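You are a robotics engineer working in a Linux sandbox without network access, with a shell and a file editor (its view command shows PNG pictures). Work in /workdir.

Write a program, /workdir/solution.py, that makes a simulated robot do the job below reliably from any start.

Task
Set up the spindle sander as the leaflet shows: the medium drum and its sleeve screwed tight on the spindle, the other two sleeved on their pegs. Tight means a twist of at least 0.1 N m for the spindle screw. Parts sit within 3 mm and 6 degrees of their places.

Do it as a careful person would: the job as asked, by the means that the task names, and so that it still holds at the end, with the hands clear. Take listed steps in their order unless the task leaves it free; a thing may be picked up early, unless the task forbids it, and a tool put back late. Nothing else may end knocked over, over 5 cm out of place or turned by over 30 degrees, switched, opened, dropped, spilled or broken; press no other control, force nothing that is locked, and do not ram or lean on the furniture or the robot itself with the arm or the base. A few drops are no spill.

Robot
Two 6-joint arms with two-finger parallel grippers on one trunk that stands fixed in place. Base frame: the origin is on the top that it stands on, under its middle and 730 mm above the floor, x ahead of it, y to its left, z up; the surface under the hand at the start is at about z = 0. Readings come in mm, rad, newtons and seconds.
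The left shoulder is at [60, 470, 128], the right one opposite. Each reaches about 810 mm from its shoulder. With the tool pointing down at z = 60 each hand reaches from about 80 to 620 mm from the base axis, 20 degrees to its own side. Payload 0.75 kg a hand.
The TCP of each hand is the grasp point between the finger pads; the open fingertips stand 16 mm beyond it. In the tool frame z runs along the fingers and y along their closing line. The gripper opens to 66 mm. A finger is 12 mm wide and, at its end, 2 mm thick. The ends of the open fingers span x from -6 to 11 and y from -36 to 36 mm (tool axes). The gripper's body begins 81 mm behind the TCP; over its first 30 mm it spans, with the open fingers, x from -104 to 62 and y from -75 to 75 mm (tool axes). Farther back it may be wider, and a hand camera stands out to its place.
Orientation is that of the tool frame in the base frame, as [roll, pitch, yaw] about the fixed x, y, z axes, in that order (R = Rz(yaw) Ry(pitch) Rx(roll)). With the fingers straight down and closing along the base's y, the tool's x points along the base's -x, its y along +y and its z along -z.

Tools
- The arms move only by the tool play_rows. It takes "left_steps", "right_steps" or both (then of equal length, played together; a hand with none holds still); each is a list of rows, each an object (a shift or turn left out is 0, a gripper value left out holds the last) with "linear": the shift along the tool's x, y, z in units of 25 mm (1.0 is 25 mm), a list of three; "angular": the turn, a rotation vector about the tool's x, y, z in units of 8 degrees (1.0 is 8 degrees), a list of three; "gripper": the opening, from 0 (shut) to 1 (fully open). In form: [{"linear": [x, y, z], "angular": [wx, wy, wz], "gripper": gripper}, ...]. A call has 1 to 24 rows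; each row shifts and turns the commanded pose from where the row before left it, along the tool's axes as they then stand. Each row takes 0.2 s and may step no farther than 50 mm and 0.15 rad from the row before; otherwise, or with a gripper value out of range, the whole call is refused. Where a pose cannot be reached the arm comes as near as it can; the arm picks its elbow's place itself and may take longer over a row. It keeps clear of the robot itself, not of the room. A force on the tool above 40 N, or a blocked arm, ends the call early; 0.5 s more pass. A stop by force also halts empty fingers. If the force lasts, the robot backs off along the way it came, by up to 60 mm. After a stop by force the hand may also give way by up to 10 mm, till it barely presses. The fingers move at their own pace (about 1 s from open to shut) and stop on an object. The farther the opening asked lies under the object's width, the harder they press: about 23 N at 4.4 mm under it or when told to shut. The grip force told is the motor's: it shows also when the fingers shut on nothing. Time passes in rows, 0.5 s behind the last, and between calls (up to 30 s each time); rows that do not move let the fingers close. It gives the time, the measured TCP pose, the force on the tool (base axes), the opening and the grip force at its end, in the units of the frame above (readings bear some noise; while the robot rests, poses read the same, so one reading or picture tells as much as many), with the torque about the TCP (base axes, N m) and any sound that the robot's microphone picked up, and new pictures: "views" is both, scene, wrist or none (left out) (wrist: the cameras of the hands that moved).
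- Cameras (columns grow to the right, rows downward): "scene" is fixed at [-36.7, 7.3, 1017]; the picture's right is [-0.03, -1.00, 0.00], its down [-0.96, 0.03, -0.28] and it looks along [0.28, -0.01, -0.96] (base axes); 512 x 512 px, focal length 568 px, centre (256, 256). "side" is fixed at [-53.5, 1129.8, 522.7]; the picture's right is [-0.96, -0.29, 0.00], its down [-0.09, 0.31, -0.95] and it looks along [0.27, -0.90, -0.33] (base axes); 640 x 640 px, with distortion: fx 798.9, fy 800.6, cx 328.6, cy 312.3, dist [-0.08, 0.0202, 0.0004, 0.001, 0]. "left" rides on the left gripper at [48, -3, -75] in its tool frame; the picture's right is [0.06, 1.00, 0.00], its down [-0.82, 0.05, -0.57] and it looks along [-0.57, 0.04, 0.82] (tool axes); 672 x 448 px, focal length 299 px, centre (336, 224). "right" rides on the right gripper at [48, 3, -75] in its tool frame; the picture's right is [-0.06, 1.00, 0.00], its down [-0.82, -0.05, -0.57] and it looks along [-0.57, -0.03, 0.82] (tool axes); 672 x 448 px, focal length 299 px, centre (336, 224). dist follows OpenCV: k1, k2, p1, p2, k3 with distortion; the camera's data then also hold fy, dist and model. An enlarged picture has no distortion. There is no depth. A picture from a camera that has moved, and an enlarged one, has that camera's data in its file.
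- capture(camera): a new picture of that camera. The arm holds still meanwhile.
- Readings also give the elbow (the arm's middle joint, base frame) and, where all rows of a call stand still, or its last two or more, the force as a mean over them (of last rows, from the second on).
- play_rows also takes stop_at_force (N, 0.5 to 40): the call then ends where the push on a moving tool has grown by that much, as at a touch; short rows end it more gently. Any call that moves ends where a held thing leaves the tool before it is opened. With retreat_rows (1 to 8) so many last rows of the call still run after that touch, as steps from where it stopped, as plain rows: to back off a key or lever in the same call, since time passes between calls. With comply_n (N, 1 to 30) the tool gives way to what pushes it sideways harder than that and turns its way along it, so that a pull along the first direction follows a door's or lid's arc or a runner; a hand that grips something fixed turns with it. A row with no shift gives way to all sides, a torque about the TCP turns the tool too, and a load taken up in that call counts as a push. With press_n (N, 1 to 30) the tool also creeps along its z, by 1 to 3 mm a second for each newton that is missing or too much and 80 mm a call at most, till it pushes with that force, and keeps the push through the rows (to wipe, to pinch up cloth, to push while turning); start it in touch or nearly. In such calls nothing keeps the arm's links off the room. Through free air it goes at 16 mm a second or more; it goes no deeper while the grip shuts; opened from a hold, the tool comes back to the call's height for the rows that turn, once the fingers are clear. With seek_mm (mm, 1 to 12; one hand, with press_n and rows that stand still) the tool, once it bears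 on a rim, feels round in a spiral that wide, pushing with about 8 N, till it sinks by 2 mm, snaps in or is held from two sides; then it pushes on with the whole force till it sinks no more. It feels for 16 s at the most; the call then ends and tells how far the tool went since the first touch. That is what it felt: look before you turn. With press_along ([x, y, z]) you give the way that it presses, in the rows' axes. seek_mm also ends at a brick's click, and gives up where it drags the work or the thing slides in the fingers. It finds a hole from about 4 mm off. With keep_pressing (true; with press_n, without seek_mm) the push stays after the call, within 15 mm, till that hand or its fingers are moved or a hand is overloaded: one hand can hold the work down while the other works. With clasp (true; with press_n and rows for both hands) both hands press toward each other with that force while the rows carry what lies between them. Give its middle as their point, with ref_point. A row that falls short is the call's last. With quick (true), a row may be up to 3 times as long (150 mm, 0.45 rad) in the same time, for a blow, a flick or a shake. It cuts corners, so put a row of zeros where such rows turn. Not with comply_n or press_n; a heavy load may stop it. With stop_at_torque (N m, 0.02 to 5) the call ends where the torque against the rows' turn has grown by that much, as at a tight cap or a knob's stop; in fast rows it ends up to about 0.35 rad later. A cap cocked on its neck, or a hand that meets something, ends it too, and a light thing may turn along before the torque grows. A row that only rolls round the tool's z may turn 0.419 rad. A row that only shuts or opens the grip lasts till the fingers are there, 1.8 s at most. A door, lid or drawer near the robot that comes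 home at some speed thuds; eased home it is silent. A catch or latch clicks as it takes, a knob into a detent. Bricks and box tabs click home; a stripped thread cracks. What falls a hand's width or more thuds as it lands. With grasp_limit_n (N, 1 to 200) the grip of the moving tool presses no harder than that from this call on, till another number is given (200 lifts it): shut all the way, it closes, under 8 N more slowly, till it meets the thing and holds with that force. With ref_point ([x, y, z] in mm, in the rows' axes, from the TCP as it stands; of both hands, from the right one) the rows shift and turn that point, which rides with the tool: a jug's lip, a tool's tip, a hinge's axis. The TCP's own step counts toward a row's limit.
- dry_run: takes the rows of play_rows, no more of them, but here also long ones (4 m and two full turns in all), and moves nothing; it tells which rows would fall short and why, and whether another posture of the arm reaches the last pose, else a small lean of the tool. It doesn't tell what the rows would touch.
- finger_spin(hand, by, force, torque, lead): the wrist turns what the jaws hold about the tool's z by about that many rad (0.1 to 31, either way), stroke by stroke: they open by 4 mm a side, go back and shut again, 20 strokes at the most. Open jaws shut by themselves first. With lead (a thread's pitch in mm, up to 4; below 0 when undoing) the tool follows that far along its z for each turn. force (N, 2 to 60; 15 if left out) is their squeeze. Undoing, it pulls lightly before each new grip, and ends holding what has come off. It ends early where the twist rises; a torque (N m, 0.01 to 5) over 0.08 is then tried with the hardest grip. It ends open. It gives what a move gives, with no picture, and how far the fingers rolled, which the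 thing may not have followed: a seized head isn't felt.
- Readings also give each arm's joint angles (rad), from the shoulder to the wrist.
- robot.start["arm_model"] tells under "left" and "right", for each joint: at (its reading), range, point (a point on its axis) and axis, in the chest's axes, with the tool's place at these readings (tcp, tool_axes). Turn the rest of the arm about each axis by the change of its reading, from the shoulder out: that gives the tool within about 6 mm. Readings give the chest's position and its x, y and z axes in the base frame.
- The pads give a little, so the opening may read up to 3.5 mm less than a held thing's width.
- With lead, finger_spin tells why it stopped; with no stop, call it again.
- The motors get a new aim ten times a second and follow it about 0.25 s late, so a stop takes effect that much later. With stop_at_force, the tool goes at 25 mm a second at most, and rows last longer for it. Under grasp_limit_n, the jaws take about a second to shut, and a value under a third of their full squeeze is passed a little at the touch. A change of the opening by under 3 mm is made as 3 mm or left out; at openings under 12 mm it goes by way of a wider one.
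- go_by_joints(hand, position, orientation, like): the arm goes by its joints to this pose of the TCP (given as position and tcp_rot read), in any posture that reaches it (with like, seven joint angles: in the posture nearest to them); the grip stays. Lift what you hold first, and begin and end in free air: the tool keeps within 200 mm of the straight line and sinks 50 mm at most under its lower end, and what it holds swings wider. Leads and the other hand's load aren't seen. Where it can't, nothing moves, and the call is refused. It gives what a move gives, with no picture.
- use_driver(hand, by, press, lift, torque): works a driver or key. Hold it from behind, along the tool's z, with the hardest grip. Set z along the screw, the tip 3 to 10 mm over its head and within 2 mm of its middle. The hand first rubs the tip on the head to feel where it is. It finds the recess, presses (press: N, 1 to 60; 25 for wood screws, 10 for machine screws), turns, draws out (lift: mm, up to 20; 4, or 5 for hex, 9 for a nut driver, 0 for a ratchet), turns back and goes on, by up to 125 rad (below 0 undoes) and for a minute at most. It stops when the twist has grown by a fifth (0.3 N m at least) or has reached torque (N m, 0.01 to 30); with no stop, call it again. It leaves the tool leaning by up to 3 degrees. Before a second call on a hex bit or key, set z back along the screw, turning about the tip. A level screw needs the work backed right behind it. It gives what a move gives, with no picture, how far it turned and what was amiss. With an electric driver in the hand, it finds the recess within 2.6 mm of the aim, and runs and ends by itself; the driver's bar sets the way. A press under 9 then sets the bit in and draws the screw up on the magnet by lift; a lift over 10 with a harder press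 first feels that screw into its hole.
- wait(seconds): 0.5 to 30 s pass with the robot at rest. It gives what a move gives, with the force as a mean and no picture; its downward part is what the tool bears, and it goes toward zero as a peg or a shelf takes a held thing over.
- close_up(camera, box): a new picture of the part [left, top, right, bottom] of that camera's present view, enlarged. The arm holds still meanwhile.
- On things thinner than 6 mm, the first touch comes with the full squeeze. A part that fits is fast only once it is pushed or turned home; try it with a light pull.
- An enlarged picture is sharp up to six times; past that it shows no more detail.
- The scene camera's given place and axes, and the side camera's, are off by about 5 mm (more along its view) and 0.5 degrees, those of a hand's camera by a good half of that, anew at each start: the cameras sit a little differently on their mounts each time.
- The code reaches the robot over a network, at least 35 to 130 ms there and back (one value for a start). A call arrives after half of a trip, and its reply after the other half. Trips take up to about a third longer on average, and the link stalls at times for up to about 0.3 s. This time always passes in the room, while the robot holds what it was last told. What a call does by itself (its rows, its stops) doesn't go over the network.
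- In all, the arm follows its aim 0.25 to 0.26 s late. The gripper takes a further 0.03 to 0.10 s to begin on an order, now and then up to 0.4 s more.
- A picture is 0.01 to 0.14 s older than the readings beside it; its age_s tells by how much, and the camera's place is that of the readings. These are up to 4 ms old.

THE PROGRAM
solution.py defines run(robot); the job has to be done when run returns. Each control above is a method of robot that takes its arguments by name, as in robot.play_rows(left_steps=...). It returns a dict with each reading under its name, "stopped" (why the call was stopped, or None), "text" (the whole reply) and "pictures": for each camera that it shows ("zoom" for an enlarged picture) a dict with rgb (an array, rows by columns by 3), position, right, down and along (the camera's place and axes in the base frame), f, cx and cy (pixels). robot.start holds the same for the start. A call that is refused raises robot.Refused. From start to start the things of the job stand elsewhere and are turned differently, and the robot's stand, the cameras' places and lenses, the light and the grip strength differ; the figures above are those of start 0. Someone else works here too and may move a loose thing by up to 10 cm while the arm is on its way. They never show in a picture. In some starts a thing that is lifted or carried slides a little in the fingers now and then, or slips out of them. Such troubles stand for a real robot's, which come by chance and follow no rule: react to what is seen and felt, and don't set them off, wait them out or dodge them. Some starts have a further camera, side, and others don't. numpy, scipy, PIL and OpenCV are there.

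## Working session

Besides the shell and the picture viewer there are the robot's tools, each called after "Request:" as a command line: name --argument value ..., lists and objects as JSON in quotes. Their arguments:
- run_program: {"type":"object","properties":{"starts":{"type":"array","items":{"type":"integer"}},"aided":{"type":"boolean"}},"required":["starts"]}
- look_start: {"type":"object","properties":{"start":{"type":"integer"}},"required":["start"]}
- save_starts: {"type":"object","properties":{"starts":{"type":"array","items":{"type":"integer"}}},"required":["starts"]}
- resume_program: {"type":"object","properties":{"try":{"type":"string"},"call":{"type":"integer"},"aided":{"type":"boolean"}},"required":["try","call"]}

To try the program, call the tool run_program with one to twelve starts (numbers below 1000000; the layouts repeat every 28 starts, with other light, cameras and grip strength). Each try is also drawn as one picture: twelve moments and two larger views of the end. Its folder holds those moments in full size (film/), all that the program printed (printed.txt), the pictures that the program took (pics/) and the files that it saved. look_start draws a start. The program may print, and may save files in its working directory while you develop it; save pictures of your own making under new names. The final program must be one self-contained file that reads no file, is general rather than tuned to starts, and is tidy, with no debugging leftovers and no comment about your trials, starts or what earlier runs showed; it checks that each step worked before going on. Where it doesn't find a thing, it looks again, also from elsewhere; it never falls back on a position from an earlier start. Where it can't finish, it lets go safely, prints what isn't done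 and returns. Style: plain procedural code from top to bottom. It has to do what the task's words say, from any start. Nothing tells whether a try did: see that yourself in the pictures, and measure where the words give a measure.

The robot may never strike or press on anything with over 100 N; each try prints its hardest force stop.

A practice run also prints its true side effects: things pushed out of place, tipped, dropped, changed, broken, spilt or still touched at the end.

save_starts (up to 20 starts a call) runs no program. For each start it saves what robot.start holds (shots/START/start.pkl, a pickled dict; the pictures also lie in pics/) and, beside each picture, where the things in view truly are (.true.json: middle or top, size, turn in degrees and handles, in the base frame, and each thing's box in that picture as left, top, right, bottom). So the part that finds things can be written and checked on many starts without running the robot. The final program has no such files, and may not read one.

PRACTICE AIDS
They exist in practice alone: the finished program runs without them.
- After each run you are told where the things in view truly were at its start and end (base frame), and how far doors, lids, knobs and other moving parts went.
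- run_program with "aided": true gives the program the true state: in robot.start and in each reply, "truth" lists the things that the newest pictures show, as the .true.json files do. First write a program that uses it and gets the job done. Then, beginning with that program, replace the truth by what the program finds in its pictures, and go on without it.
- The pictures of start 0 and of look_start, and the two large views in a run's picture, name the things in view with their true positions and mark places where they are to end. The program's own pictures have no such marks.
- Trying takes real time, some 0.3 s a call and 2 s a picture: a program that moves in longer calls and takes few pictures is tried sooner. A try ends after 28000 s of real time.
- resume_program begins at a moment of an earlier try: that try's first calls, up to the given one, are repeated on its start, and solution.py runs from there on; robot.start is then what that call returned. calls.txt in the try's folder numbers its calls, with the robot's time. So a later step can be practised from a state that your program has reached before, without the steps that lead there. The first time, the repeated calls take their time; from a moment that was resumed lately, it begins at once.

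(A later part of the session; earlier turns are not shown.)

```bash
cd /workdir && cat src/g_survey.py
```

```text
# ---------------------------------------------------------------- mapping the bench with the scene camera

def bench_picture(robot, whole):
    """The work area in one sharp picture, joined from enlarged tiles of the scene camera's view."""
    side, back = len(whole.free), invert(whole.view)
    area = project(whole, carry(back, corners_of(slab(frame(origin=BENCH_MIDDLE), WORK_HALF, 0, 90))))
    low, high = np.clip(area.min(0), 0, side), np.clip(area.max(0), 0, side)
    counts = np.ceil((high - low) / (TILE * whole.f / carry(back, BENCH_MIDDLE)[2]) - 0.2).astype(int)
    step = int(min(np.ceil(((high - low) / counts).max()), side // counts.max()))
    origin = np.clip(np.round((low + high - step * counts) / 2), 0, side - step * counts).astype(int)
    hull, tiles = cv2.convexHull(area.astype(np.float32)), {}
    for column, row in np.ndindex(*counts):
        corner = origin + step * np.array([column, row])
        if cv2.pointPolygonTest(hull, (corner + step / 2).tolist(), True) > -0.4 * step:
            reply = robot.close_up(camera='scene', box=np.r_[corner, corner + step].tolist())
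            tiles[column, row] = reply['pictures']['zoom']
    (column, row), first = next(iter(tiles.items()))
    size = len(first['rgb'])
    rgb, taken = np.zeros((counts[1] * size, counts[0] * size, 3), np.uint8), np.zeros(counts[::-1], bool)
    for (i, j), tile in tiles.items():
        rgb[j * size:(j + 1) * size, i * size:(i + 1) * size], taken[j, i] = tile['rgb'], True
    pic = as_picture(dict(first, rgb=rgb, cx=first['cx'] + column * size, cy=first['cy'] + row * size))
    pic.free &= cv2.erode(np.kron(taken, np.ones((size, size), np.uint8)), np.ones((9, 9), np.uint8)) > 0
    return pic


def from_above(pic, middle, half, grain):
    """A picture as taken from the same place looking straight down: half mm round a point, grain mm a pixel."""
    eye, axes = pic.view[:3, 3], np.array([[0, -1, 0], [-1, 0, 0], [0, 0, -1.0]])
    size = (2 * np.broadcast_to(half, 2)[::-1] / grain).astype(int)
    f, centre = (eye[2] - middle[2]) / grain, (size - 1) / 2 - ((middle - eye) @ axes)[:2] / grain
    rays = np.dstack([(np.stack(np.meshgrid(*map(np.arange, size)), -1) - centre) / f, np.ones(size[::-1])])
    pixels = np.clip(project(pic, rays @ axes.T @ pic.view[:3, :3]), -9, 9999).astype(np.float32)
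    coarser = grain * pic.f / np.linalg.norm(middle - eye)
    image = sample(cv2.GaussianBlur(pic.image, (0, 0), 0.45 * coarser) if coarser > 1.6 else pic.image, pixels)
    free = cv2.remap(pic.free.view(np.uint8), pixels, None, cv2.INTER_NEAREST)
    free = cv2.erode(free, np.ones((5, 5)), borderValue=0) > 0
    return Record(image=image, f=f, centre=centre, view=frame(axes, eye), free=free, held=None, maps=None)


def silhouette(pic, points):
    """Which pixels the hull of these points covers."""
    mask = np.zeros(pic.free.shape, np.uint8)
    pixels = np.clip(project(pic, carry(invert(pic.view), points)), -9999, 9999)
    return cv2.fillConvexPoly(mask, cv2.convexHull(pixels.round().astype(np.int32)), 1) > 0


def within(pic, points):
    """A picture in which only what lies in front of the hull of these points counts."""
    return Record(**{**vars(pic), 'free': pic.free & silhouette(pic, points), 'maps': None})


def corners_of(solid, margin=0):
    """Points whose hull is a box or cylinder, grown by a margin."""
    pose, half, is_round = solid
    plan = circle_edges([0, 0, 0], 1, 20)[:, :2] if is_round else [(-1, -1), (-1, 1), (1, -1), (1, 1)]
    return carry(pose, np.array([(x, y, z) for x, y in plan for z in (-1, 1)]) * (half + margin))


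def tints(pic, grain):
    """Brightness, redness and yellowness of each pixel against its surroundings, as logarithms."""
    logs = np.log(pic.image + 3) @ TINT
    weight = pic.free.astype(np.float32)
    for _ in range(2):
        around = [cv2.blur(cv2.blur(layer, (int(90 / grain),) * 2), (int(90 / grain),) * 2)
                  for layer in (logs * weight[..., None], weight)]
        found = logs - around[0] / (around[1][..., None] + 1e-4)
        weight = pic.free / (1 + np.square(found / np.float32([0.3, 0.1, 0.1])).sum(2) ** 2)
    return found


def peaks(pic, strength, spread, count):
    """Directions from the camera to the clearest blobs of a map that are some pixels wide."""
    smooth = cv2.GaussianBlur(strength * pic.free, (0, 0), spread)
    smooth -= cv2.blur(smooth, (2 * int(3 * spread) + 1,) * 2)
    tops = (smooth == cv2.dilate(smooth, np.ones((2 * int(spread) + 3,) * 2))) & (smooth > 0.1 * smooth.max())
    pixels = np.argwhere(tops)[np.argsort(-smooth[tops])[:count], ::-1]
    return np.c_[(pixels - pic.centre) / pic.f, np.ones(len(pixels))] @ pic.view[:3, :3].T


def at_level(pic, ray, level):
    return pic.view[:3, 3] + ray * (level - pic.view[2, 3]) / ray[2]


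def match(pic, guesses, outline, reach, doubt):
    """The pose in the base frame that fits best, starting from the guesses, and its share of the outline."""
    pose = slide_outline(pic, [invert(pic.view) @ guess for guess in guesses], outline, reach)
    pose, share, _ = fit_outline(pic, pose, outline, doubt)
    return pic.view @ pose, share


def spot_sander(cell, pic):
    """The sander's pose, searched all over a picture, or None."""
    def outline(eye):
        return sander_edges(eye, cell.fitted)

    top, square = from_above(pic, BENCH_MIDDLE + SANDER_LEVEL * UP, WORK_HALF, 4), rectangle_edges(0, [82.5, 82.5], 8)
    found = [(None, 0.55)]
    for x, y in np.ndindex(2, 5):
        guesses = [invert(top.view) @ frame(about_z(a * DEG), (230 + 200 * x, 200 * y - 400, SANDER_LEVEL))
                   for a in range(0, 90, 5)]
        place = (top.view @ slide_outline(top, guesses, lambda eye: square, 28))[:3, 3]
        guesses = [frame(about_z(a * DEG), place) for a in range(0, 360, 4)]
        found.append(match(from_above(pic, place, 230, 1.6), guesses, outline, 8, [9, 9, 12, 0.04, 0.04, 0.05]))
    pose = max(found, key=lambda choice: choice[1])[0]
    log('sander', np.sort([s for _, s in found])[::-1][:3])  #DBG
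    if pose is None:
        return None
    pose = match(from_above(pic, pose[:3, 3], 230, 0.7), [pose], outline, 2, [4, 4, 10, 0.04, 0.04, 0.02])[0]
    return frame(pose[:3, :3], at_level(pic, pose[:3, 3] - pic.view[:3, 3], SANDER_LEVEL))


def spot_board(cell, pic):
    """The poses of the board and of the leaflet behind it. The leaflet's is None if it does not show."""
    top = from_above(pic, BENCH_MIDDLE + BOARD_TOP * UP, np.add(WORK_HALF, 60), 2)
    mask_solids(top, sander_solids(cell))
    guesses = [frame(about_z(a * DEG), BENCH_MIDDLE + BOARD_TOP * UP) for a in np.arange(-12, 12.1, 0.75)]
    board, share = match(top, guesses, board_edges, 80, [9, 9, 9, 0.006, 0.006, 0.02])
    log('board', round(share, 2))  #DBG
    if share < 0.45:
        return None, None
    middle = at_level(pic, board[:3, 3] - pic.view[:3, 3], BOARD_TOP)
    board = frame(about_z(np.arctan2(board[1, 0], board[0, 0])), middle)
    guesses = [board @ frame(about_z(a * DEG), (LEAFLET_FOOT, y, -BOARD_TOP))
               for a in range(-10, 11) for y in range(-240, 241, 40)]
    leaflet, share = match(top, guesses, leaflet_edges, 16, [9, 9, 4, 0.006, 0.02, 0.02])
    log('leaflet', round(share, 2))  #DBG
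    return board, leaflet if share > 0.5 else None


def mask_solids(pic, solids, margin=3):
    for solid in solids:
        corners = corners_of(solid, margin)
        pic.free &= ~silhouette(pic, np.minimum(corners, [np.inf, np.inf, min(pic.view[2, 3] - 20, 280)]))


def floor_under(cell, name, place):
    """The level of what a part would rest on at a place, and the headings in which the board's edge falls off there."""
    local = carry(invert(cell.board), place)[:2]
    if name in STANDS and name != 'screw' and np.linalg.norm(local - STANDS[name][:2]) < 20:
        return BOARD_TOP + STANDS[name][2], []
    outward = [cell.board[:2, axis] * np.sign(local[axis])
               for axis in np.flatnonzero(np.abs(np.abs(local) - BOARD_HALF) < PARTS[name].r)]
    return BOARD_TOP * (np.abs(local) < BOARD_HALF).all(), [np.arctan2(y, x) for x, y in outward]


def set_on(name, axes, place, floor):
    """A part's pose with these axes and its middle over a place, touching the floor."""
    pose = frame(axes, place - axes[:, 2] * THINGS[name].h / 2)
    return shifted(pose, (floor - foot_level(name, pose)) * UP)


def resting(name, place, floor, heading=0.0, tilt=0.0):
    """The same with its axis tilted toward a heading."""
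    return set_on(name, about_z(heading) @ about_y(tilt), place, floor)


def stances(pic, name, ray, floor, slopes=()):
    """The ways in which a part could rest on a line of sight, in groups of like ones, each with how usual it is.

    slopes are the headings toward which it may lean off the board's edge. From steeply above, a standing screw
    looks the same either way up.
    """
    if name == 'screw':
        groups = [(1, [(floor, h, SCREW_TILT) for h in HEADINGS]), (0.7, [(floor, 0, 0)]),
                  (0.7 if angle_between(ray, -UP) > 20 * DEG else 0.35, [(floor, 0, np.pi)])]
    elif PARTS[name].h > 30:
        groups = [(1, [(floor, 0, 0)]), (1, [(floor, h * DEG, np.pi / 2) for h in range(0, 180, 10)]),
                  (0.7, [(floor, h, tilt * DEG) for h in HEADINGS[::3] for tilt in (6, 13)])]
    else:
        groups = [(1, [(floor, 0, 0)]), *((1, [(0, h, tilt * DEG) for tilt in (20, 30, 40, 50)]) for h in slopes),
                  (0.7, [(floor, h, tilt * DEG) for h in HEADINGS[::2] for tilt in (12, 25, 40, 60)])]
    groups = [(usual, [resting(name, np.zeros(3), *stance) for stance in group]) for usual, group in groups]
    return [(usual, [shifted(pose, at_level(pic, ray, middle_of(name, pose)[2]) * [1, 1, 0]) for pose in group])
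            for usual, group in groups]


def likeness_of(colour, tint):
    usual, spread = np.float32(COLOURS[colour])
    return np.exp(-0.5 * np.square((tint - usual) / spread).sum(2))


def body_of(pic, name, pose, margin=0):
    """Which pixels a part covers when it is grown by a margin."""
    part = PARTS[name]
    screw = [(SHANK_RADIUS, 0, SHANK_LENGTH), (part.r, SHANK_LENGTH, part.h)]
    return np.any([silhouette(pic, corners_of(cylinder(pose, *piece), margin))
                   for piece in (screw if name == 'screw' else [(part.r, 0, part.h)])], 0)


def colour_fit(pic, likeness, name, pose):
    """How much of its colour there is on a part's outline, and how much just outside it."""
    part = PARTS[name]
    inner, whole, outer = (body_of(pic, name, pose, margin) for margin in (0, 1.5, 6))
    inner &= ~np.all([silhouette(pic, corners_of(cylinder(pose, part.bore, z, z))) for z in (0, part.h)], 0)
    return [likeness[area & pic.free].sum() / (area.sum() + 1) for area in (inner, outer & ~whole)]


def slide_body(pic, name, guesses, reach):
    """Slides each guess over a view from above by up to reach pixels.

    Returns the pose at which colour best tells the part's body from its surroundings, and how well from 0 to 1.
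    """
    logs, (first, second) = np.log(pic.image + 3), np.triu_indices(4)
    logs = np.dstack([np.ones_like(logs[..., 0]), logs - logs.mean((0, 1))])
    layers = np.moveaxis(logs[..., first] * logs[..., second] * pic.free[..., None], 2, 0).copy()
    best = guesses[0], 0.0
    for pose in guesses:
        body, around = (np.float32(body_of(pic, name, pose, margin)[reach:-reach, reach:-reach]) for margin in (0, 5))
        inside, sums = (np.dstack([cv2.matchTemplate(layer, area, cv2.TM_CCORR) for layer in group]).astype(float)
                        for area, group in ((body, layers[:4]), (around, layers)))
        moments = np.zeros((*inside.shape, 4))
        moments[..., first, second] = moments[..., second, first] = sums
        weights = np.linalg.solve(moments + np.diag([1, *[COLOUR_NOISE ** 2 * around.sum()] * 3]), inside[..., None])
        explained = (inside * weights[..., 0]).sum(2) - inside[..., 0] ** 2 / (sums[..., 0] + 1)
        share = explained / (body.sum() * (1 - body.sum() / around.sum()) + 1) * sums[..., 0] / around.sum()
        if share.max() > best[1]:
            shift = np.subtract(np.unravel_index(share.argmax(), share.shape), reach)[::-1]
            grain = (pic.view[2, 3] - middle_of(name, pose)[2]) / pic.f
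            best = shifted(pose, pic.view[:3, :2] @ shift * grain), share.max()
    return best


def match_stances(pic, name, groups, hiding, by_body):
    """For each group of stances how well it fits and the best pose, told by the part's body or by its outline.

    The hiding solids are left out of the picture.
    """
    part, middle, found = PARTS[name], middle_of(name, groups[0][1][0]), []
    size = (30, 0.8 if by_body else 0.35) if name == 'screw' else (part.h / 2 + part.r + 40, 0.6)
    near = from_above(pic, middle, *size)
    mask_solids(near, hiding)
    for usual, guesses in groups:
        if by_body:
            pose, share = slide_body(near, name, guesses, 12)
            found.append((usual * (share - 0.2) / 0.6, pose))
            continue
        doubt = UPRIGHT_DOUBT if len(guesses) == 1 else LYING_DOUBT if usual == 1 else LEANING_DOUBT
        pose, share = match(near, guesses, lambda eye: part_edges(name, eye), 36 if part.h > 30 else 24, doubt)
        body = body_of(near, name, pose)
        found.append((usual * share * min(1.5 * (body & near.free).sum() / (body.sum() + 1), 1), pose))
    return found


def upright_guesses(cell, top, name):
    """Poses in which a part may stand on the board, told by the circles of its top in a view from above."""
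    part = PARTS[name]
    scale = top.f / max(top.view[2, 3] - BOARD_TOP - part.h, 50)
    edges = np.vstack([circle_edges([0, 0, 0], radius * scale, int(12 + 3 * radius)) for radius in (part.r, part.bore)])
    half = int(part.r * scale) + 2
    kernels = np.zeros((8, 2 * half + 1, 2 * half + 1), np.float32)
    np.add.at(kernels, (ways_of(edges[:, 3:]), *(np.round(edges[:, 1::-1]).astype(int) + half).T), 1)
    support = sum(cv2.filter2D(layer, -1, kernel) for layer, kernel in zip(edge_maps(top), kernels))
    rays = peaks(top, support[1:-1, 1:-1], 1.5, 3)
    floors = [floor_under(cell, name, at_level(top, ray, BOARD_TOP + part.h))[0] for ray in rays]
    return [resting(name, at_level(top, ray, floor + part.h), floor) for ray, floor in zip(rays, floors)]


def spot_on_bench(cell, pic, names):
    """Poses in which the named parts may lie on the bench or the board, as (score, name, pose)."""
    top = from_above(pic, BENCH_MIDDLE + 30 * UP, np.add(WORK_HALF, 90), 1.2)
    hiding = sander_solids(cell) + fixed_solids(cell)
    hiding.append(cylinder(cell.board @ frame(origin=(*STANDS['screw'][:2], 0)), STAND_RADIUS, 0, STANDS['screw'][2]))
    mask_solids(top, hiding)
    bench = frame(origin=BENCH_MIDDLE + cell.board[:3, 3] * [0, 1, 0])
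    top = within(top, corners_of(slab(bench, BENCH_HALF, 0, 0)))
    tint, found = tints(top, 1.2), []
    for name in names:
        likeness = likeness_of(PARTS[name].colour, tint)
        for ray in peaks(top, likeness, 0.6 * PARTS[name].r + 1, 26 if name == 'screw' else 6):
            place = at_level(top, ray, BOARD_TOP + (30 if PARTS[name].h > 30 else 5))
            groups = stances(top, name, ray, *floor_under(cell, name, place))
            for share, pose in match_stances(pic, name, groups, hiding, name == 'screw'):
                inner, outer = colour_fit(top, likeness, name, pose)
                found.append((share * max(inner - outer, 0) ** 0.5, name, pose))
        for guess in [] if name == 'screw' else upright_guesses(cell, top, name):
            share, pose = match_stances(pic, name, [(1, [guess])], hiding, False)[0]
            found.append((share - 0.45, name, pose))
    DBG.top = top  #DBG
    return found


def spot_on_sander(cell, pic, name):
    """Poses in which a part may have fallen onto the sander's table, plate or posts, as (score, name, pose)."""
    part, pic = PARTS[name], Record(**{**vars(pic), 'view': invert(cell.sander) @ pic.view})
    table, plate, *posts = sander_solids(Record(sander=np.eye(4), fitted=cell.fitted))
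    top = from_above(pic, np.array([45.0, 0, 0]), (190, 130), 0.8)
    table_top = corners_of(slab(np.eye(4), np.subtract(TABLE_HALF, 2.5), 0, 0))
    bare, around = within(top, table_top), within(top, np.vstack([corners_of(table, 10), corners_of(plate, 10)]))
    mask_solids(bare, [*posts, cylinder(np.eye(4), HOLE_RADIUS, 0, 0)])
    mask_solids(around, [*posts, table] if part.colour == 'steel' else posts)
    if not bare.free.any():
        return []
    logs = np.log(top.image + 3) @ TINT
    tint = logs - np.median(logs[bare.free], axis=0) + np.float32(COLOURS['steel'][0])
    tint[..., 0] = np.clip(tint[..., 0] + 0.4, -1, 0.4)
    likeness, found = likeness_of(part.colour, tint), []
    places = [(ray, 0, posts) if (np.abs(at_level(top, ray, 4)[:2]) < np.add(TABLE_HALF, 3)).all() else
              (ray, PLATE_TOP, [*posts, table]) for ray in peaks(around, likeness, part.r, 6)]
    places += [(np.r_[part.seat[:2], part.entry - drop + part.h / 2] - pic.view[:3, 3], part.entry - drop, [])
               for drop in (0, 10, 20) if drop < part.r]
    for ray, floor, hiding in places:
        for share, pose in match_stances(pic, name, stances(top, name, ray, floor), hiding, name == 'screw'):
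            inner, outer = colour_fit(top, likeness, name, pose)
            found.append((share * max(inner * (inner - outer), 0) ** 0.5, pose))
            DBG.more[id(pose)] = share, inner, outer  #DBG
    for ray in peaks(bare, edge_maps(bare).max(0)[1:-1, 1:-1], part.r, 5):
        matches = match_stances(within(pic, table_top), name, stances(top, name, ray, 0), posts, False)
        found += [(share - 0.2, pose) for share, pose in matches]
    DBG.info = [DBG.more.get(id(p), (s, 0, 0)) for s, p in found]; DBG.more.clear()  #DBG
    return [(score, name, cell.sander @ pose) for score, pose in found]


def covers(pic, name, pose, point):
    """Whether a point lies within a part, just beyond its ends or behind it."""
    point, eye = carry(invert(pose), [point, pic.view[:3, 3]])
    return behind_cylinder(point[None], eye, PARTS[name].r, -10, PARTS[name].h + 10)[0]


def spot_parts(cell, pic, names, least=0.18, sought=None):
    """The poses of those of the named parts that a picture shows with at least that score.

    The sought part is looked for on top of the sander as well.
    """
    choices = spot_on_bench(cell, pic, names) + (spot_on_sander(cell, pic, sought) if sought else [])
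    choices = [(score * 0.6 ** sum(np.linalg.norm(middle_of(name, pose) - place) < 20 for place in cell.misses[name]),
                name, pose) for score, name, pose in choices]
    DBG.choices = choices  #DBG
    found = {}
    for score, name, pose in sorted(choices, key=lambda choice: -choice[0]):
        taken = any(covers(pic, other, known, middle_of(name, pose)) for other, known in found.items())
        if score > least and name not in found and not taken:
            found[name] = pose
    return found


def spot_driver(cell, pic):
    """The pose in which the driver stands in its block or lies on the bench or the sander, or None."""
    top, middle = from_above(pic, BENCH_MIDDLE + 30 * UP, np.add(WORK_HALF, 90), 1.2), DRIVER.grip * UP
    likeness, found = likeness_of('blue', tints(top, 1.2)), [(cell.stand, 1.0)]
    for ray in peaks(top, likeness, 16, 4):
        place = at_level(top, ray, SANDER_LEVEL + DRIVER.r)
        if (np.abs(carry(invert(cell.sander), place)[:2]) > TABLE_HALF).any():
            on_board = (np.abs(carry(invert(cell.board), at_level(top, ray, 30))[:2]) < BOARD_HALF).all()
            place = at_level(top, ray, DRIVER.r + BOARD_TOP * on_board)
        near = from_above(pic, place, 240, 1.0)
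        for dip in (-10, 0, 10):
            guesses = [frame(about_z(heading * DEG) @ about_y((dip - 90) * DEG), place) for heading in range(0, 360, 4)]
            pose, share = match(near, guesses, handle_outline(0, False), 30, [3, 9, 9, 0.05, 0.1, 0.02])
            found.append((pose @ frame(origin=-middle), share))
    handles = [within(top, corners_of(slab(pose, (DRIVER.r,) * 2, HANDLE_LOW, DRIVER.h))).free for pose, _ in found]
    scores = [share * likeness[area].sum() / (area.sum() + 1) for (_, share), area in zip(found, handles)]
    log('driver', np.round([s for _, s in found], 2), np.round(scores, 2))  #DBG
    return found[np.argmax(scores)][0] if max(scores) > 0.08 else None


def loose_names(cell):
    return [name for name in PARTS if name not in cell.fitted and all(arm.held != name for arm in cell.arms)]


def survey(cell, sought=None):
    """Parks the arms and maps the bench anew. Returns whether the sander and the board are known."""
    for arm in cell.arms:
        park(cell, arm)
    pic = bench_picture(cell.robot, cell.camera)
    savepic(pic, 'bench%d.pkl' % DBG.t)  #DBG
    pic.view = shifted(pic.view, cell.scene_shift)
    for arm in cell.arms:
        pic.free &= ~silhouette(pic, carry(tool_now(arm), 1.15 * hand_shape(FULL_OPENING)[:, :3]))
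    sander, marks = spot_sander(cell, pic), [[0, 0, 0], [PLATE_END, 0, 0]]
    if sander is not None and (not cell.mapped or np.abs(carry(sander - cell.sander, marks)[:, :2]).max() > 10):
        log('sander at', sander[:3, 3], sander[:2, 2] / DEG)  #DBG
        cell.sander = sander
        if not cell.mapped:
            board, cell.leaflet = spot_board(cell, pic)
            if board is None:
                return False
            cell.board, cell.stand, cell.driver, cell.mapped = board, stand_on(board), stand_on(board), True
        cell.sander = shifted(sander, -sander_gap(cell.board, sander) * UP)
    if sought == 'driver':
        cell.driver, sought = spot_driver(cell, pic), None
    if cell.mapped:
        cell.parts.update(spot_parts(cell, pic, loose_names(cell), sought=sought))
        if sought: log('  scores', sought, *[np.r_[c[0] * 100, middle_of(sought, c[2]), c[2][2, 2] * 100].round() for c in sorted([c for c in DBG.choices if c[1] == sought], key=lambda c: -c[0])[:3]])  #DBG
        log('survey', DBG.t, *['%s %s' % (n, np.r_[middle_of(n, p), p[2, 2] * 100].round()) for n, p in cell.parts.items()])  #DBG
    return cell.mapped
```

```bash
cd /workdir && cat src/h_plan.py src/k_job.py
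```

```text
# ---------------------------------------------------------------- choosing a hand and a grasp

def grasp_pose(name, lean):
    """The tool's pose in a part's frame when it holds the part at that lean."""
    axes = pointing_down(0, lean)
    return frame(axes, THINGS[name].grip * UP - axes @ THINGS[name].pad)


def lean_of(grasp):
    """The lean at which the tool holds a part, from the part's pose in its frame."""
    return np.arctan2(-grasp[0, 2], -grasp[2, 2])


def tip_level(tool, opening=0):
    """The height of the fingertips' lowest corner."""
    return carry(tool, FINGER_TIP + [[x, y * (opening / 2 + 2), 0] for x in (-5, 5) for y in (-1, 1)])[:, 2].min()


def way_out(tool):
    """The steepest direction in which the tool can leave a part that lies between its fingers."""
    return unit(UP - tool[:3, 1] * tool[2, 1])


def way_back(tool):
    """The direction in which the tool backs off a part so that its camera keeps that in view."""
    return -tool[:3, 2] if tool[2, 0] < 0 else way_out(tool)


def foot_level(name, pose):
    """The height of a part's lowest point."""
    part, slant = THINGS[name], np.hypot(*pose[:2, 2])
    rims = [(0, SHANK_RADIUS), (SHANK_LENGTH, part.r)] if name == 'screw' else [(0, part.r), (part.h, part.r)]
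    return min(pose[2, 3] + z * pose[2, 2] - radius * slant for z, radius in rims)


def off_the_ground(name, pose, tool):
    """A grasp raised so that the fingertips stay above what the part lies or leans on."""
    floor = foot_level(name, pose)
    if name == 'washer' and abs(floor - BOARD_TOP - STANDS[name][2]) < 4:
        floor = BOARD_TOP
    if 0.4 < abs(pose[2, 2]) < 0.96 and floor < BOARD_TOP / 2:
        floor += BOARD_TOP
    low = floor + 0.3 - tip_level(tool, opening_for(name) * (abs(tool[2, 1]) > 0.1))
    return shifted(tool, max(low, 0) / way_out(tool)[2] * way_out(tool))


def opening_for(name):
    return 34 if name == 'screw' else min(FULL_OPENING, 2 * THINGS[name].r + 18)


def release_level(name, grasp):
    """The level on the sander at which a part is let go."""
    return max(PARTS[name].seat[2], PARTS[name].stop - tip_level(invert(grasp)))


def pose_cost(solids, hand, tool, heights, shape):
    """How awkward the poses at these heights above a tool pose are; infinite if one cannot be taken."""
    joints = [joints_of(hand, shifted(tool, height * way_out(tool))) for height in heights]
    room = min(joint_room(q) for q in joints)
    if room < 0.02:
        return np.inf
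    gaps = np.min([room_to(solids, hand, q, shape) for q in joints], axis=0)
    ends = carry(tool, shape[:FINGER_END_POINTS, :3])
    for back, half, row in zip(solids.back[:SURFACES], solids.half, gaps):
        if carry(back, ends)[:, 2].min() > half[2] - 6:
            row[:FINGER_END_POINTS] = np.inf
    gaps = gaps.min(1)
    if gaps.min() < -4:
        return np.inf
    crowding = 8 / (np.clip(gaps, 0, 30) + 2) - 0.25 - 2 * np.minimum(gaps, 0)
    failures = sum(other == hand and np.abs(q - joints[0]).max() < 0.25 for other, q in solids.shunned)
    return 0.3 / (min(room, 0.5) + 0.05) + crowding.sum() + 0.1 * abs(joints[0][5]) + 2 * failures ** 2


def shun(cell, arm, tool):
    """Notes a pose at which something went wrong, so that other ways are preferred."""
    log('shun', arm.hand)  #DBG
    cell.shunned.append((arm.hand, joints_of(arm.hand, tool)))


def best_pick(solids, hand, name, pose, lean):
    """The cost, the part's pose and the tool's pose of the best way to take a part at that lean."""
    part, shape = PARTS[name], hand_shape(opening_for(name))
    ends = [pose] if name in ('screw', 'clamp disc') else [pose, pose @ frame(about_y(np.pi), part.h * UP)]
    choices = [(np.inf, None, None)]
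    for end in ends:
        for heading in np.arctan2(-end[2, 1], -end[2, 0]) + HEADINGS:
            turned = end @ frame(about_z(heading))
            tool = turned @ grasp_pose(name, lean)
            if tool[2, 2] < -np.cos(52 * DEG) and abs(tool[2, 1]) < (0.51 if part.h > 30 else 0.13):
                tool = off_the_ground(name, turned, tool)
                cost = pose_cost(solids, hand, tool, (0, 25, 60), shape) + 2 * (1 + tool[2, 2]) + 7.5 * abs(tool[2, 1])
                choices.append((cost + 1.0 * (cost < np.inf and headroom(hand, tool) < 90), turned, tool))
    return min(choices, key=lambda choice: choice[0])


def headroom(hand, tool, way=UP):
    """How far the tool can go one way from a pose, up to 100 mm."""
    return next((h for h in range(100, 0, -10) if joint_room(joints_of(hand, shifted(tool, h * way))) > 0), 0)


def look_pose(solids, hand, tool):
    """The pose backed off from a grasp, from which the camera overlooks the part and what is round it."""
    way, shape = way_back(tool), hand_shape(FULL_OPENING)
    poses = [shifted(tool, rise * way_out(tool) + (100 - rise) * way) for rise in (0, 25, 50)]
    poses += [shifted(tool, height * way_out(tool)) for height in (80, 70)]
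    costs = [pose_cost(solids, hand, pose, (0,), shape) + i for i, pose in enumerate(poses)]
    return poses[np.argmin(costs)] if min(costs) < np.inf else shifted(tool, 60 * way_out(tool))


def best_seat(cell, solids, arm, name, grasp):
    """The cost and the held part's pose of the best heading at which to fit it with the sander in view."""
    part, shape = PARTS[name], hand_shape(2 * PARTS[name].r + 5)
    level = release_level(name, grasp)
    heights = np.linspace(0, max(part.entry + 35 - level, 50), 3)
    pic = Record(**{**vars(arm.camera), 'free': arm.camera.free.copy(), 'held': (name, invert(arm.mount) @ grasp)})
    mask_fingers(pic, arm.mount, 2 * part.r)
    seats = [seat_pose(cell.sander, name, level) @ frame(about_z(heading)) for heading in HEADINGS]
    choices = [(pose_cost(solids, arm.hand, seat @ invert(grasp), heights, shape), seat) for seat in seats]
    best = np.inf, None
    for cost, seat in sorted(choices, key=lambda choice: choice[0]):
        if cost < best[0]:
            views = [seat @ frame(origin=(part.entry + h - level) * UP) @ invert(grasp) @ arm.mount for h in (-5, 20)]
            count = min(len(visible_edges(pic, invert(view) @ cell.sander, lambda eye: sander_edges(eye, cell.fitted)))
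                        for view in views)
            DBG.count = count  #DBG
            if count > 34 and cost + (45 / count) ** 4 < best[0]:
                best = cost + (45 / count) ** 4, seat
    return best


def fitting_leans(name):
    """The leans at which a part may be fitted, each with its cost. At these the camera sees its lower end."""
    if name == 'screw':
        return [(lean * DEG, abs(lean + 50) / 10) for lean in (-62, -58, -54, -50, -46, -42)]
    if PARTS[name].h > 30:
        return [(lean * DEG, abs(lean) / 12) for lean in (-60, -52, -45, -30, 0, 8, 15, 22, 30)]
    return [(lean * DEG, abs(lean) / 7) for lean in (-30, -22, -15, -8, 0, 8, 15, 22, 30)]


def fitting_ways(cell, solids, name):
    """The arms and leans with which a part can be fitted, each with its cost, the cheapest first."""
    ways = [(cost + best_seat(cell, solids, arm, name, invert(grasp_pose(name, lean)))[0], arm, lean)
            for arm in cell.arms for lean, cost in fitting_leans(name)]
    return sorted((way for way in ways if way[0] < np.inf), key=lambda way: way[0])


def plan_pick(solids, ways, name, pose):
    """The cheapest of the ways, with the pick from a pose counted in; the cost is infinite if there is none."""
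    best = Record(cost=np.inf)
    for cost, arm, lean in ways:
        if cost + 0.5 < best.cost:
            pick_cost, turned, tool = best_pick(solids, arm.hand, name, pose, lean)
            if cost + pick_cost < best.cost:
                best = Record(cost=cost + pick_cost, arm=arm, pose=turned, tool=tool, lean=lean, rest=None)
    return best


def rough_picks(cell, solids, pose):
    """For each arm the best way to take the screw by its middle, any way round, only to move it."""
    shape, picks = hand_shape(opening_for('screw')), []
    pose = pose @ frame(about_z(np.arctan2(-pose[2, 1], -pose[2, 0])))
    for arm in cell.arms:
        choices = []
        for heading, lean, aside in product(np.arctan2(pose[1, 2], pose[0, 2]) + HEADINGS, ROUGH_LEANS, (0, -3.5, 3.5)):
            axes = pointing_down(heading, lean)
            pad = np.add(PARTS['screw'].pad, [aside - 1, 0, 0])
            tool = off_the_ground('screw', pose, frame(axes, middle_of('screw', pose) - axes @ pad))
            askew = abs(np.sin(2 * angle_between(axes[:, 1], pose[:3, 2])))
            cost = pose_cost(solids, arm.hand, tool, (0, 25, 60), shape) + 3 * (askew + abs(lean)) + abs(aside) / 5
            choices.append(Record(cost=AWKWARD + cost, arm=arm, pose=pose, tool=tool, lean=lean))
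        picks.append(min(choices, key=lambda choice: choice.cost))
    return picks


def free_spots(cell, solids, name):
    """Places on the board that are clear of everything, spread well apart, the most open first."""
    reach = np.subtract(BOARD_HALF, 40)
    spots = carry(cell.board, [(x, y, 0) for x in np.linspace(-reach[0], reach[0], 13)
                               for y in np.linspace(-reach[1], reach[1], 37)])
    room = np.minimum(distances(solids, spots + 5 * UP)[2:].min(0) - THINGS[name].r, 70)
    chosen = []
    for i in np.argsort(np.linalg.norm(spots - REST_NEAR, axis=1) / 20 - room):
        if room[i] > 18 and all(np.linalg.norm(spots[i] - spot) > 50 for spot in chosen):
            chosen.append(spots[i])
    return chosen


def rests_at(name, spot, lying):
    """The poses in which a part can be set down on a spot, in groups that differ only by a turn about its axis."""
    if not lying:
        return [[resting(name, spot, spot[2], heading) for heading in HEADINGS]]
    tilt = SCREW_TILT if name == 'screw' else np.pi / 2
    return [[resting(name, spot, spot[2], heading, tilt) @ frame(about_z(spin)) for spin in (0, np.pi)]
            for heading in HEADINGS[::2]]


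def rest_cost(solids, hand, name, grasp, rest):
    tool = rest @ invert(grasp)
    if tool[2, 2] > 0.01:
        return np.inf
    shape = hand_shape(opening_for(name), name if name == 'driver' else None, grasp)
    return pose_cost(solids, hand, tool, (0, 25, 50), shape) + 2 * (1 + tool[2, 2])


def rest_choices(cell, solids, name, away_from=None):
    """Groups of poses in which a part could be set down, each with what that costs in itself."""
    spots = [spot for spot in free_spots(cell, solids, name)
             if away_from is None or np.linalg.norm(spot - away_from) > 150]
    standing = [(0, group) for spot in spots[:24] for group in rests_at(name, spot, False)]
    lying = [(3 * (name != 'screw'), group) for spot in spots[:12] for group in rests_at(name, spot, True)]
    return lying if name in ('screw', 'driver') else standing + lying if PARTS[name].h > 30 else standing


def easiest_rest(cell, solids, hand, name, grasp):
    """The pose in which a held part is set down most easily. If none bears it, it is left to tip over."""
    tipping = [set_on(name, pointing_down(heading) @ grasp[:3, :3], spot, spot[2])
               for spot in free_spots(cell, solids, name)[:12] for heading in HEADINGS[::2]]
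    choices = [(extra + rest_cost(solids, hand, name, grasp, pose), pose)
               for extra, group in [*rest_choices(cell, solids, name), (3 * AWKWARD, tipping)] for pose in group]
    return min(choices, key=lambda choice: choice[0])[1]


def plan_move(cell, name, away_from=None):
    """The cheapest way to take a part to its seat or, if that is awkward, to a rest from which it is easier.

    With away_from, the part is only to be cleared from that place.
    """
    solids, pose = solids_of(cell, but=name), cell.parts[name]
    ways = fitting_ways(cell, solids, name)
    best = plan_pick(solids, ways if away_from is None else [], name, pose)
    if best.cost < AWKWARD:
        return best
    most = 135 if name == 'screw' else 90 if PARTS[name].h > 30 else 45
    picks = [plan_pick(solids, [(AWKWARD / 2, arm, lean * DEG)], name, pose)
             for arm in cell.arms for lean in range(-most, most + 1, 15)]
    picks += rough_picks(cell, solids, pose) if name == 'screw' else []
    for extra, group in rest_choices(cell, solids, name, away_from):
        choices = [(extra + pick.cost + rest_cost(solids, pick.arm.hand, name, invert(pick.tool) @ pick.pose, rest),
                    pick, rest) for pick in picks if extra + pick.cost + 2.5 < best.cost for rest in group]
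        cost, pick, rest = min(choices, key=lambda choice: choice[0], default=(np.inf, None, None))
        if cost + 1.5 < best.cost:
            cost += plan_pick(solids, ways, name, rest).cost
            if cost < best.cost:
                best = Record(**{**vars(pick), 'cost': cost, 'rest': rest})
    pick = min(picks, key=lambda pick: pick.cost)
    if best.cost == np.inf and pick.cost < np.inf and ways and away_from is None:
        rest = easiest_rest(cell, solids, pick.arm.hand, name, invert(pick.tool) @ pick.pose)
        best = Record(**{**vars(pick), 'rest': rest})
    return best


# ---------------------------------------------------------------- the job

def new_cell(robot):
    """What is known of the bench. Till it is mapped, things are taken to stand in its middle."""
    board = frame(origin=BENCH_MIDDLE + BOARD_TOP * UP)
    return Record(robot=robot, arms=[new_arm(robot, hand) for hand in HANDS], mapped=False,
                  camera=as_picture(robot.start['pictures']['scene']), scene_shift=np.zeros(3),
                  board=board, sander=shifted(board, -SANDER_FOOT * UP), stand=stand_on(board), driver=None,
                  leaflet=None, parts={}, fitted=[], shunned=[], misses={name: [] for name in PARTS})


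def check_seat(cell, arm, name):
    """Looks whether a part rests on its seat and notes where it is. Returns whether it does."""
    pose, height = find_on_post(cell, arm, name)
    if -SEATED < height < SEATED + (SCREW_LOOSE if name == 'screw' else 2 * (PARTS[name].h > 30)):
        cell.fitted.append(name)
        cell.parts.pop(name, None)
    elif pose is not None:
        cell.parts.setdefault(name, pose)
    return name in cell.fitted


def search(cell, name):
    """Looks for a part with the scene camera, then with the hands' cameras. Returns whether it was found."""
    survey(cell, name)
    if name in cell.parts:
        offset = middle_of(name, invert(seat_pose(cell.sander, name)) @ cell.parts[name])
        if np.hypot(*offset[:2]) > 25:
            return True
    seat = carry(cell.sander, [*PARTS[name].seat[:2], 0])
    beside = sorted(carry(cell.sander, [(x, y, SANDER_FOOT) for x, y in BESIDE_SANDER]), key=lambda place: -place[0])
    for place in [seat, *beside, *carry(cell.board, [(x, y, 0) for x, y in ROUND_BOARD])]:
        arm, view = viewpoint(cell, place)
        if view is not None and bring_hand(cell, arm, view):
            if place is seat and check_seat(cell, arm, name):
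                return True
            if name not in cell.parts:
                pic = snap(arm, place, 120 if place is seat else 0)
                cell.parts.update(spot_parts(cell, pic, [name], 0.22, name))
                best = max(DBG.choices, key=lambda c: c[0], default=(0, 0, np.eye(4)))  #DBG
                log('  search', show('search', pic, [(invert(pic.view) @ best[2], lambda e: part_edges(name, e), True)]), place.round(), np.sort([c[0] for c in DBG.choices])[::-1][:3])  #DBG
        if name in cell.parts:
            return True
    return False


def move(cell, name, away_from=None):
    """Takes a part one move on: to its seat or to a better place. Returns False if there is no way to take it."""
    plan = approach(cell, name, away_from)
    if plan is None:
        cell.misses[name].append(middle_of(name, cell.parts.pop(name)))
        return True
    if plan.cost == np.inf:
        return False
    arm = plan.arm
    if not pick(cell, arm, name, plan.pose, plan.tool):
        return True
    for attempt in range(3 if plan.rest is None else 0):
        measure_grasp(arm)
        cost, seat = best_seat(cell, solids_of(cell), arm, name, arm.grasp)
        if cost == np.inf or all(abs(lean_of(arm.grasp) - usual) > 6 * DEG for usual, _ in fitting_leans(name)):
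            break
        if fit_on(cell, arm, name, seat):
            check_seat(cell, arm, name)
            return True
        if not holding(arm, name):
            break
        shun(cell, arm, seat @ invert(arm.grasp))
        rise(arm, max(PARTS[name].entry + 35 - held_on(arm, cell.sander, name)[2, 3], 20), cell.sander[:3, 2])
        if attempt == 1:
            survey(cell)
    put_down(cell, arm, plan.rest)
    return True


def clear_round(cell, place, but=None):
    """Moves away one of the parts that stand close to a place. Returns False if none can be."""
    gaps = {name: np.linalg.norm(middle_of(name, pose) - place) for name, pose in cell.parts.items() if name != but}
    return any(move(cell, name, place) for name in sorted(gaps, key=gaps.get)[:2] if gaps[name] < 130)


def install(cell, name):
    """Gets a part from wherever it is onto its seat. Returns whether it rests there."""
    dead_ends = 0
    for attempt in range(18):
        log('=====', name, attempt, DBG.t)  #DBG
        if name not in cell.parts and not (search(cell, name) or search(cell, name)):
            break
        if not (name in cell.fitted or move(cell, name) or clear_round(cell, middle_of(name, cell.parts[name]), name)):
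            dead_ends += 1
            del cell.parts[name]
        if name in cell.fitted or dead_ends > 3:
            break
    return name in cell.fitted


def run(robot):
    cell = new_cell(robot)
    steps = [*list(PARTS)[:6], 'tighten', *list(PARTS)[6:]]
    cell, steps = dev_start(cell, steps)  #DBG
    try:
        ready = any(survey(cell) and calibrate(cell) for attempt in range(3))
        dump(cell, 'ready')  #DBG
        while ready and steps and (tighten(cell) if steps[0] == 'tighten' else install(cell, steps[0])):
            dump(cell, steps[0])  #DBG
            steps.pop(0)
    except robot.Refused as refusal:
        print('A move was refused:', refusal)
    for arm in cell.arms:
        if arm.held:
            put_down(cell, arm)
        park(cell, arm)
    print('Not done: ' + ', '.join(steps) if steps else 'The sander is set up.')
```

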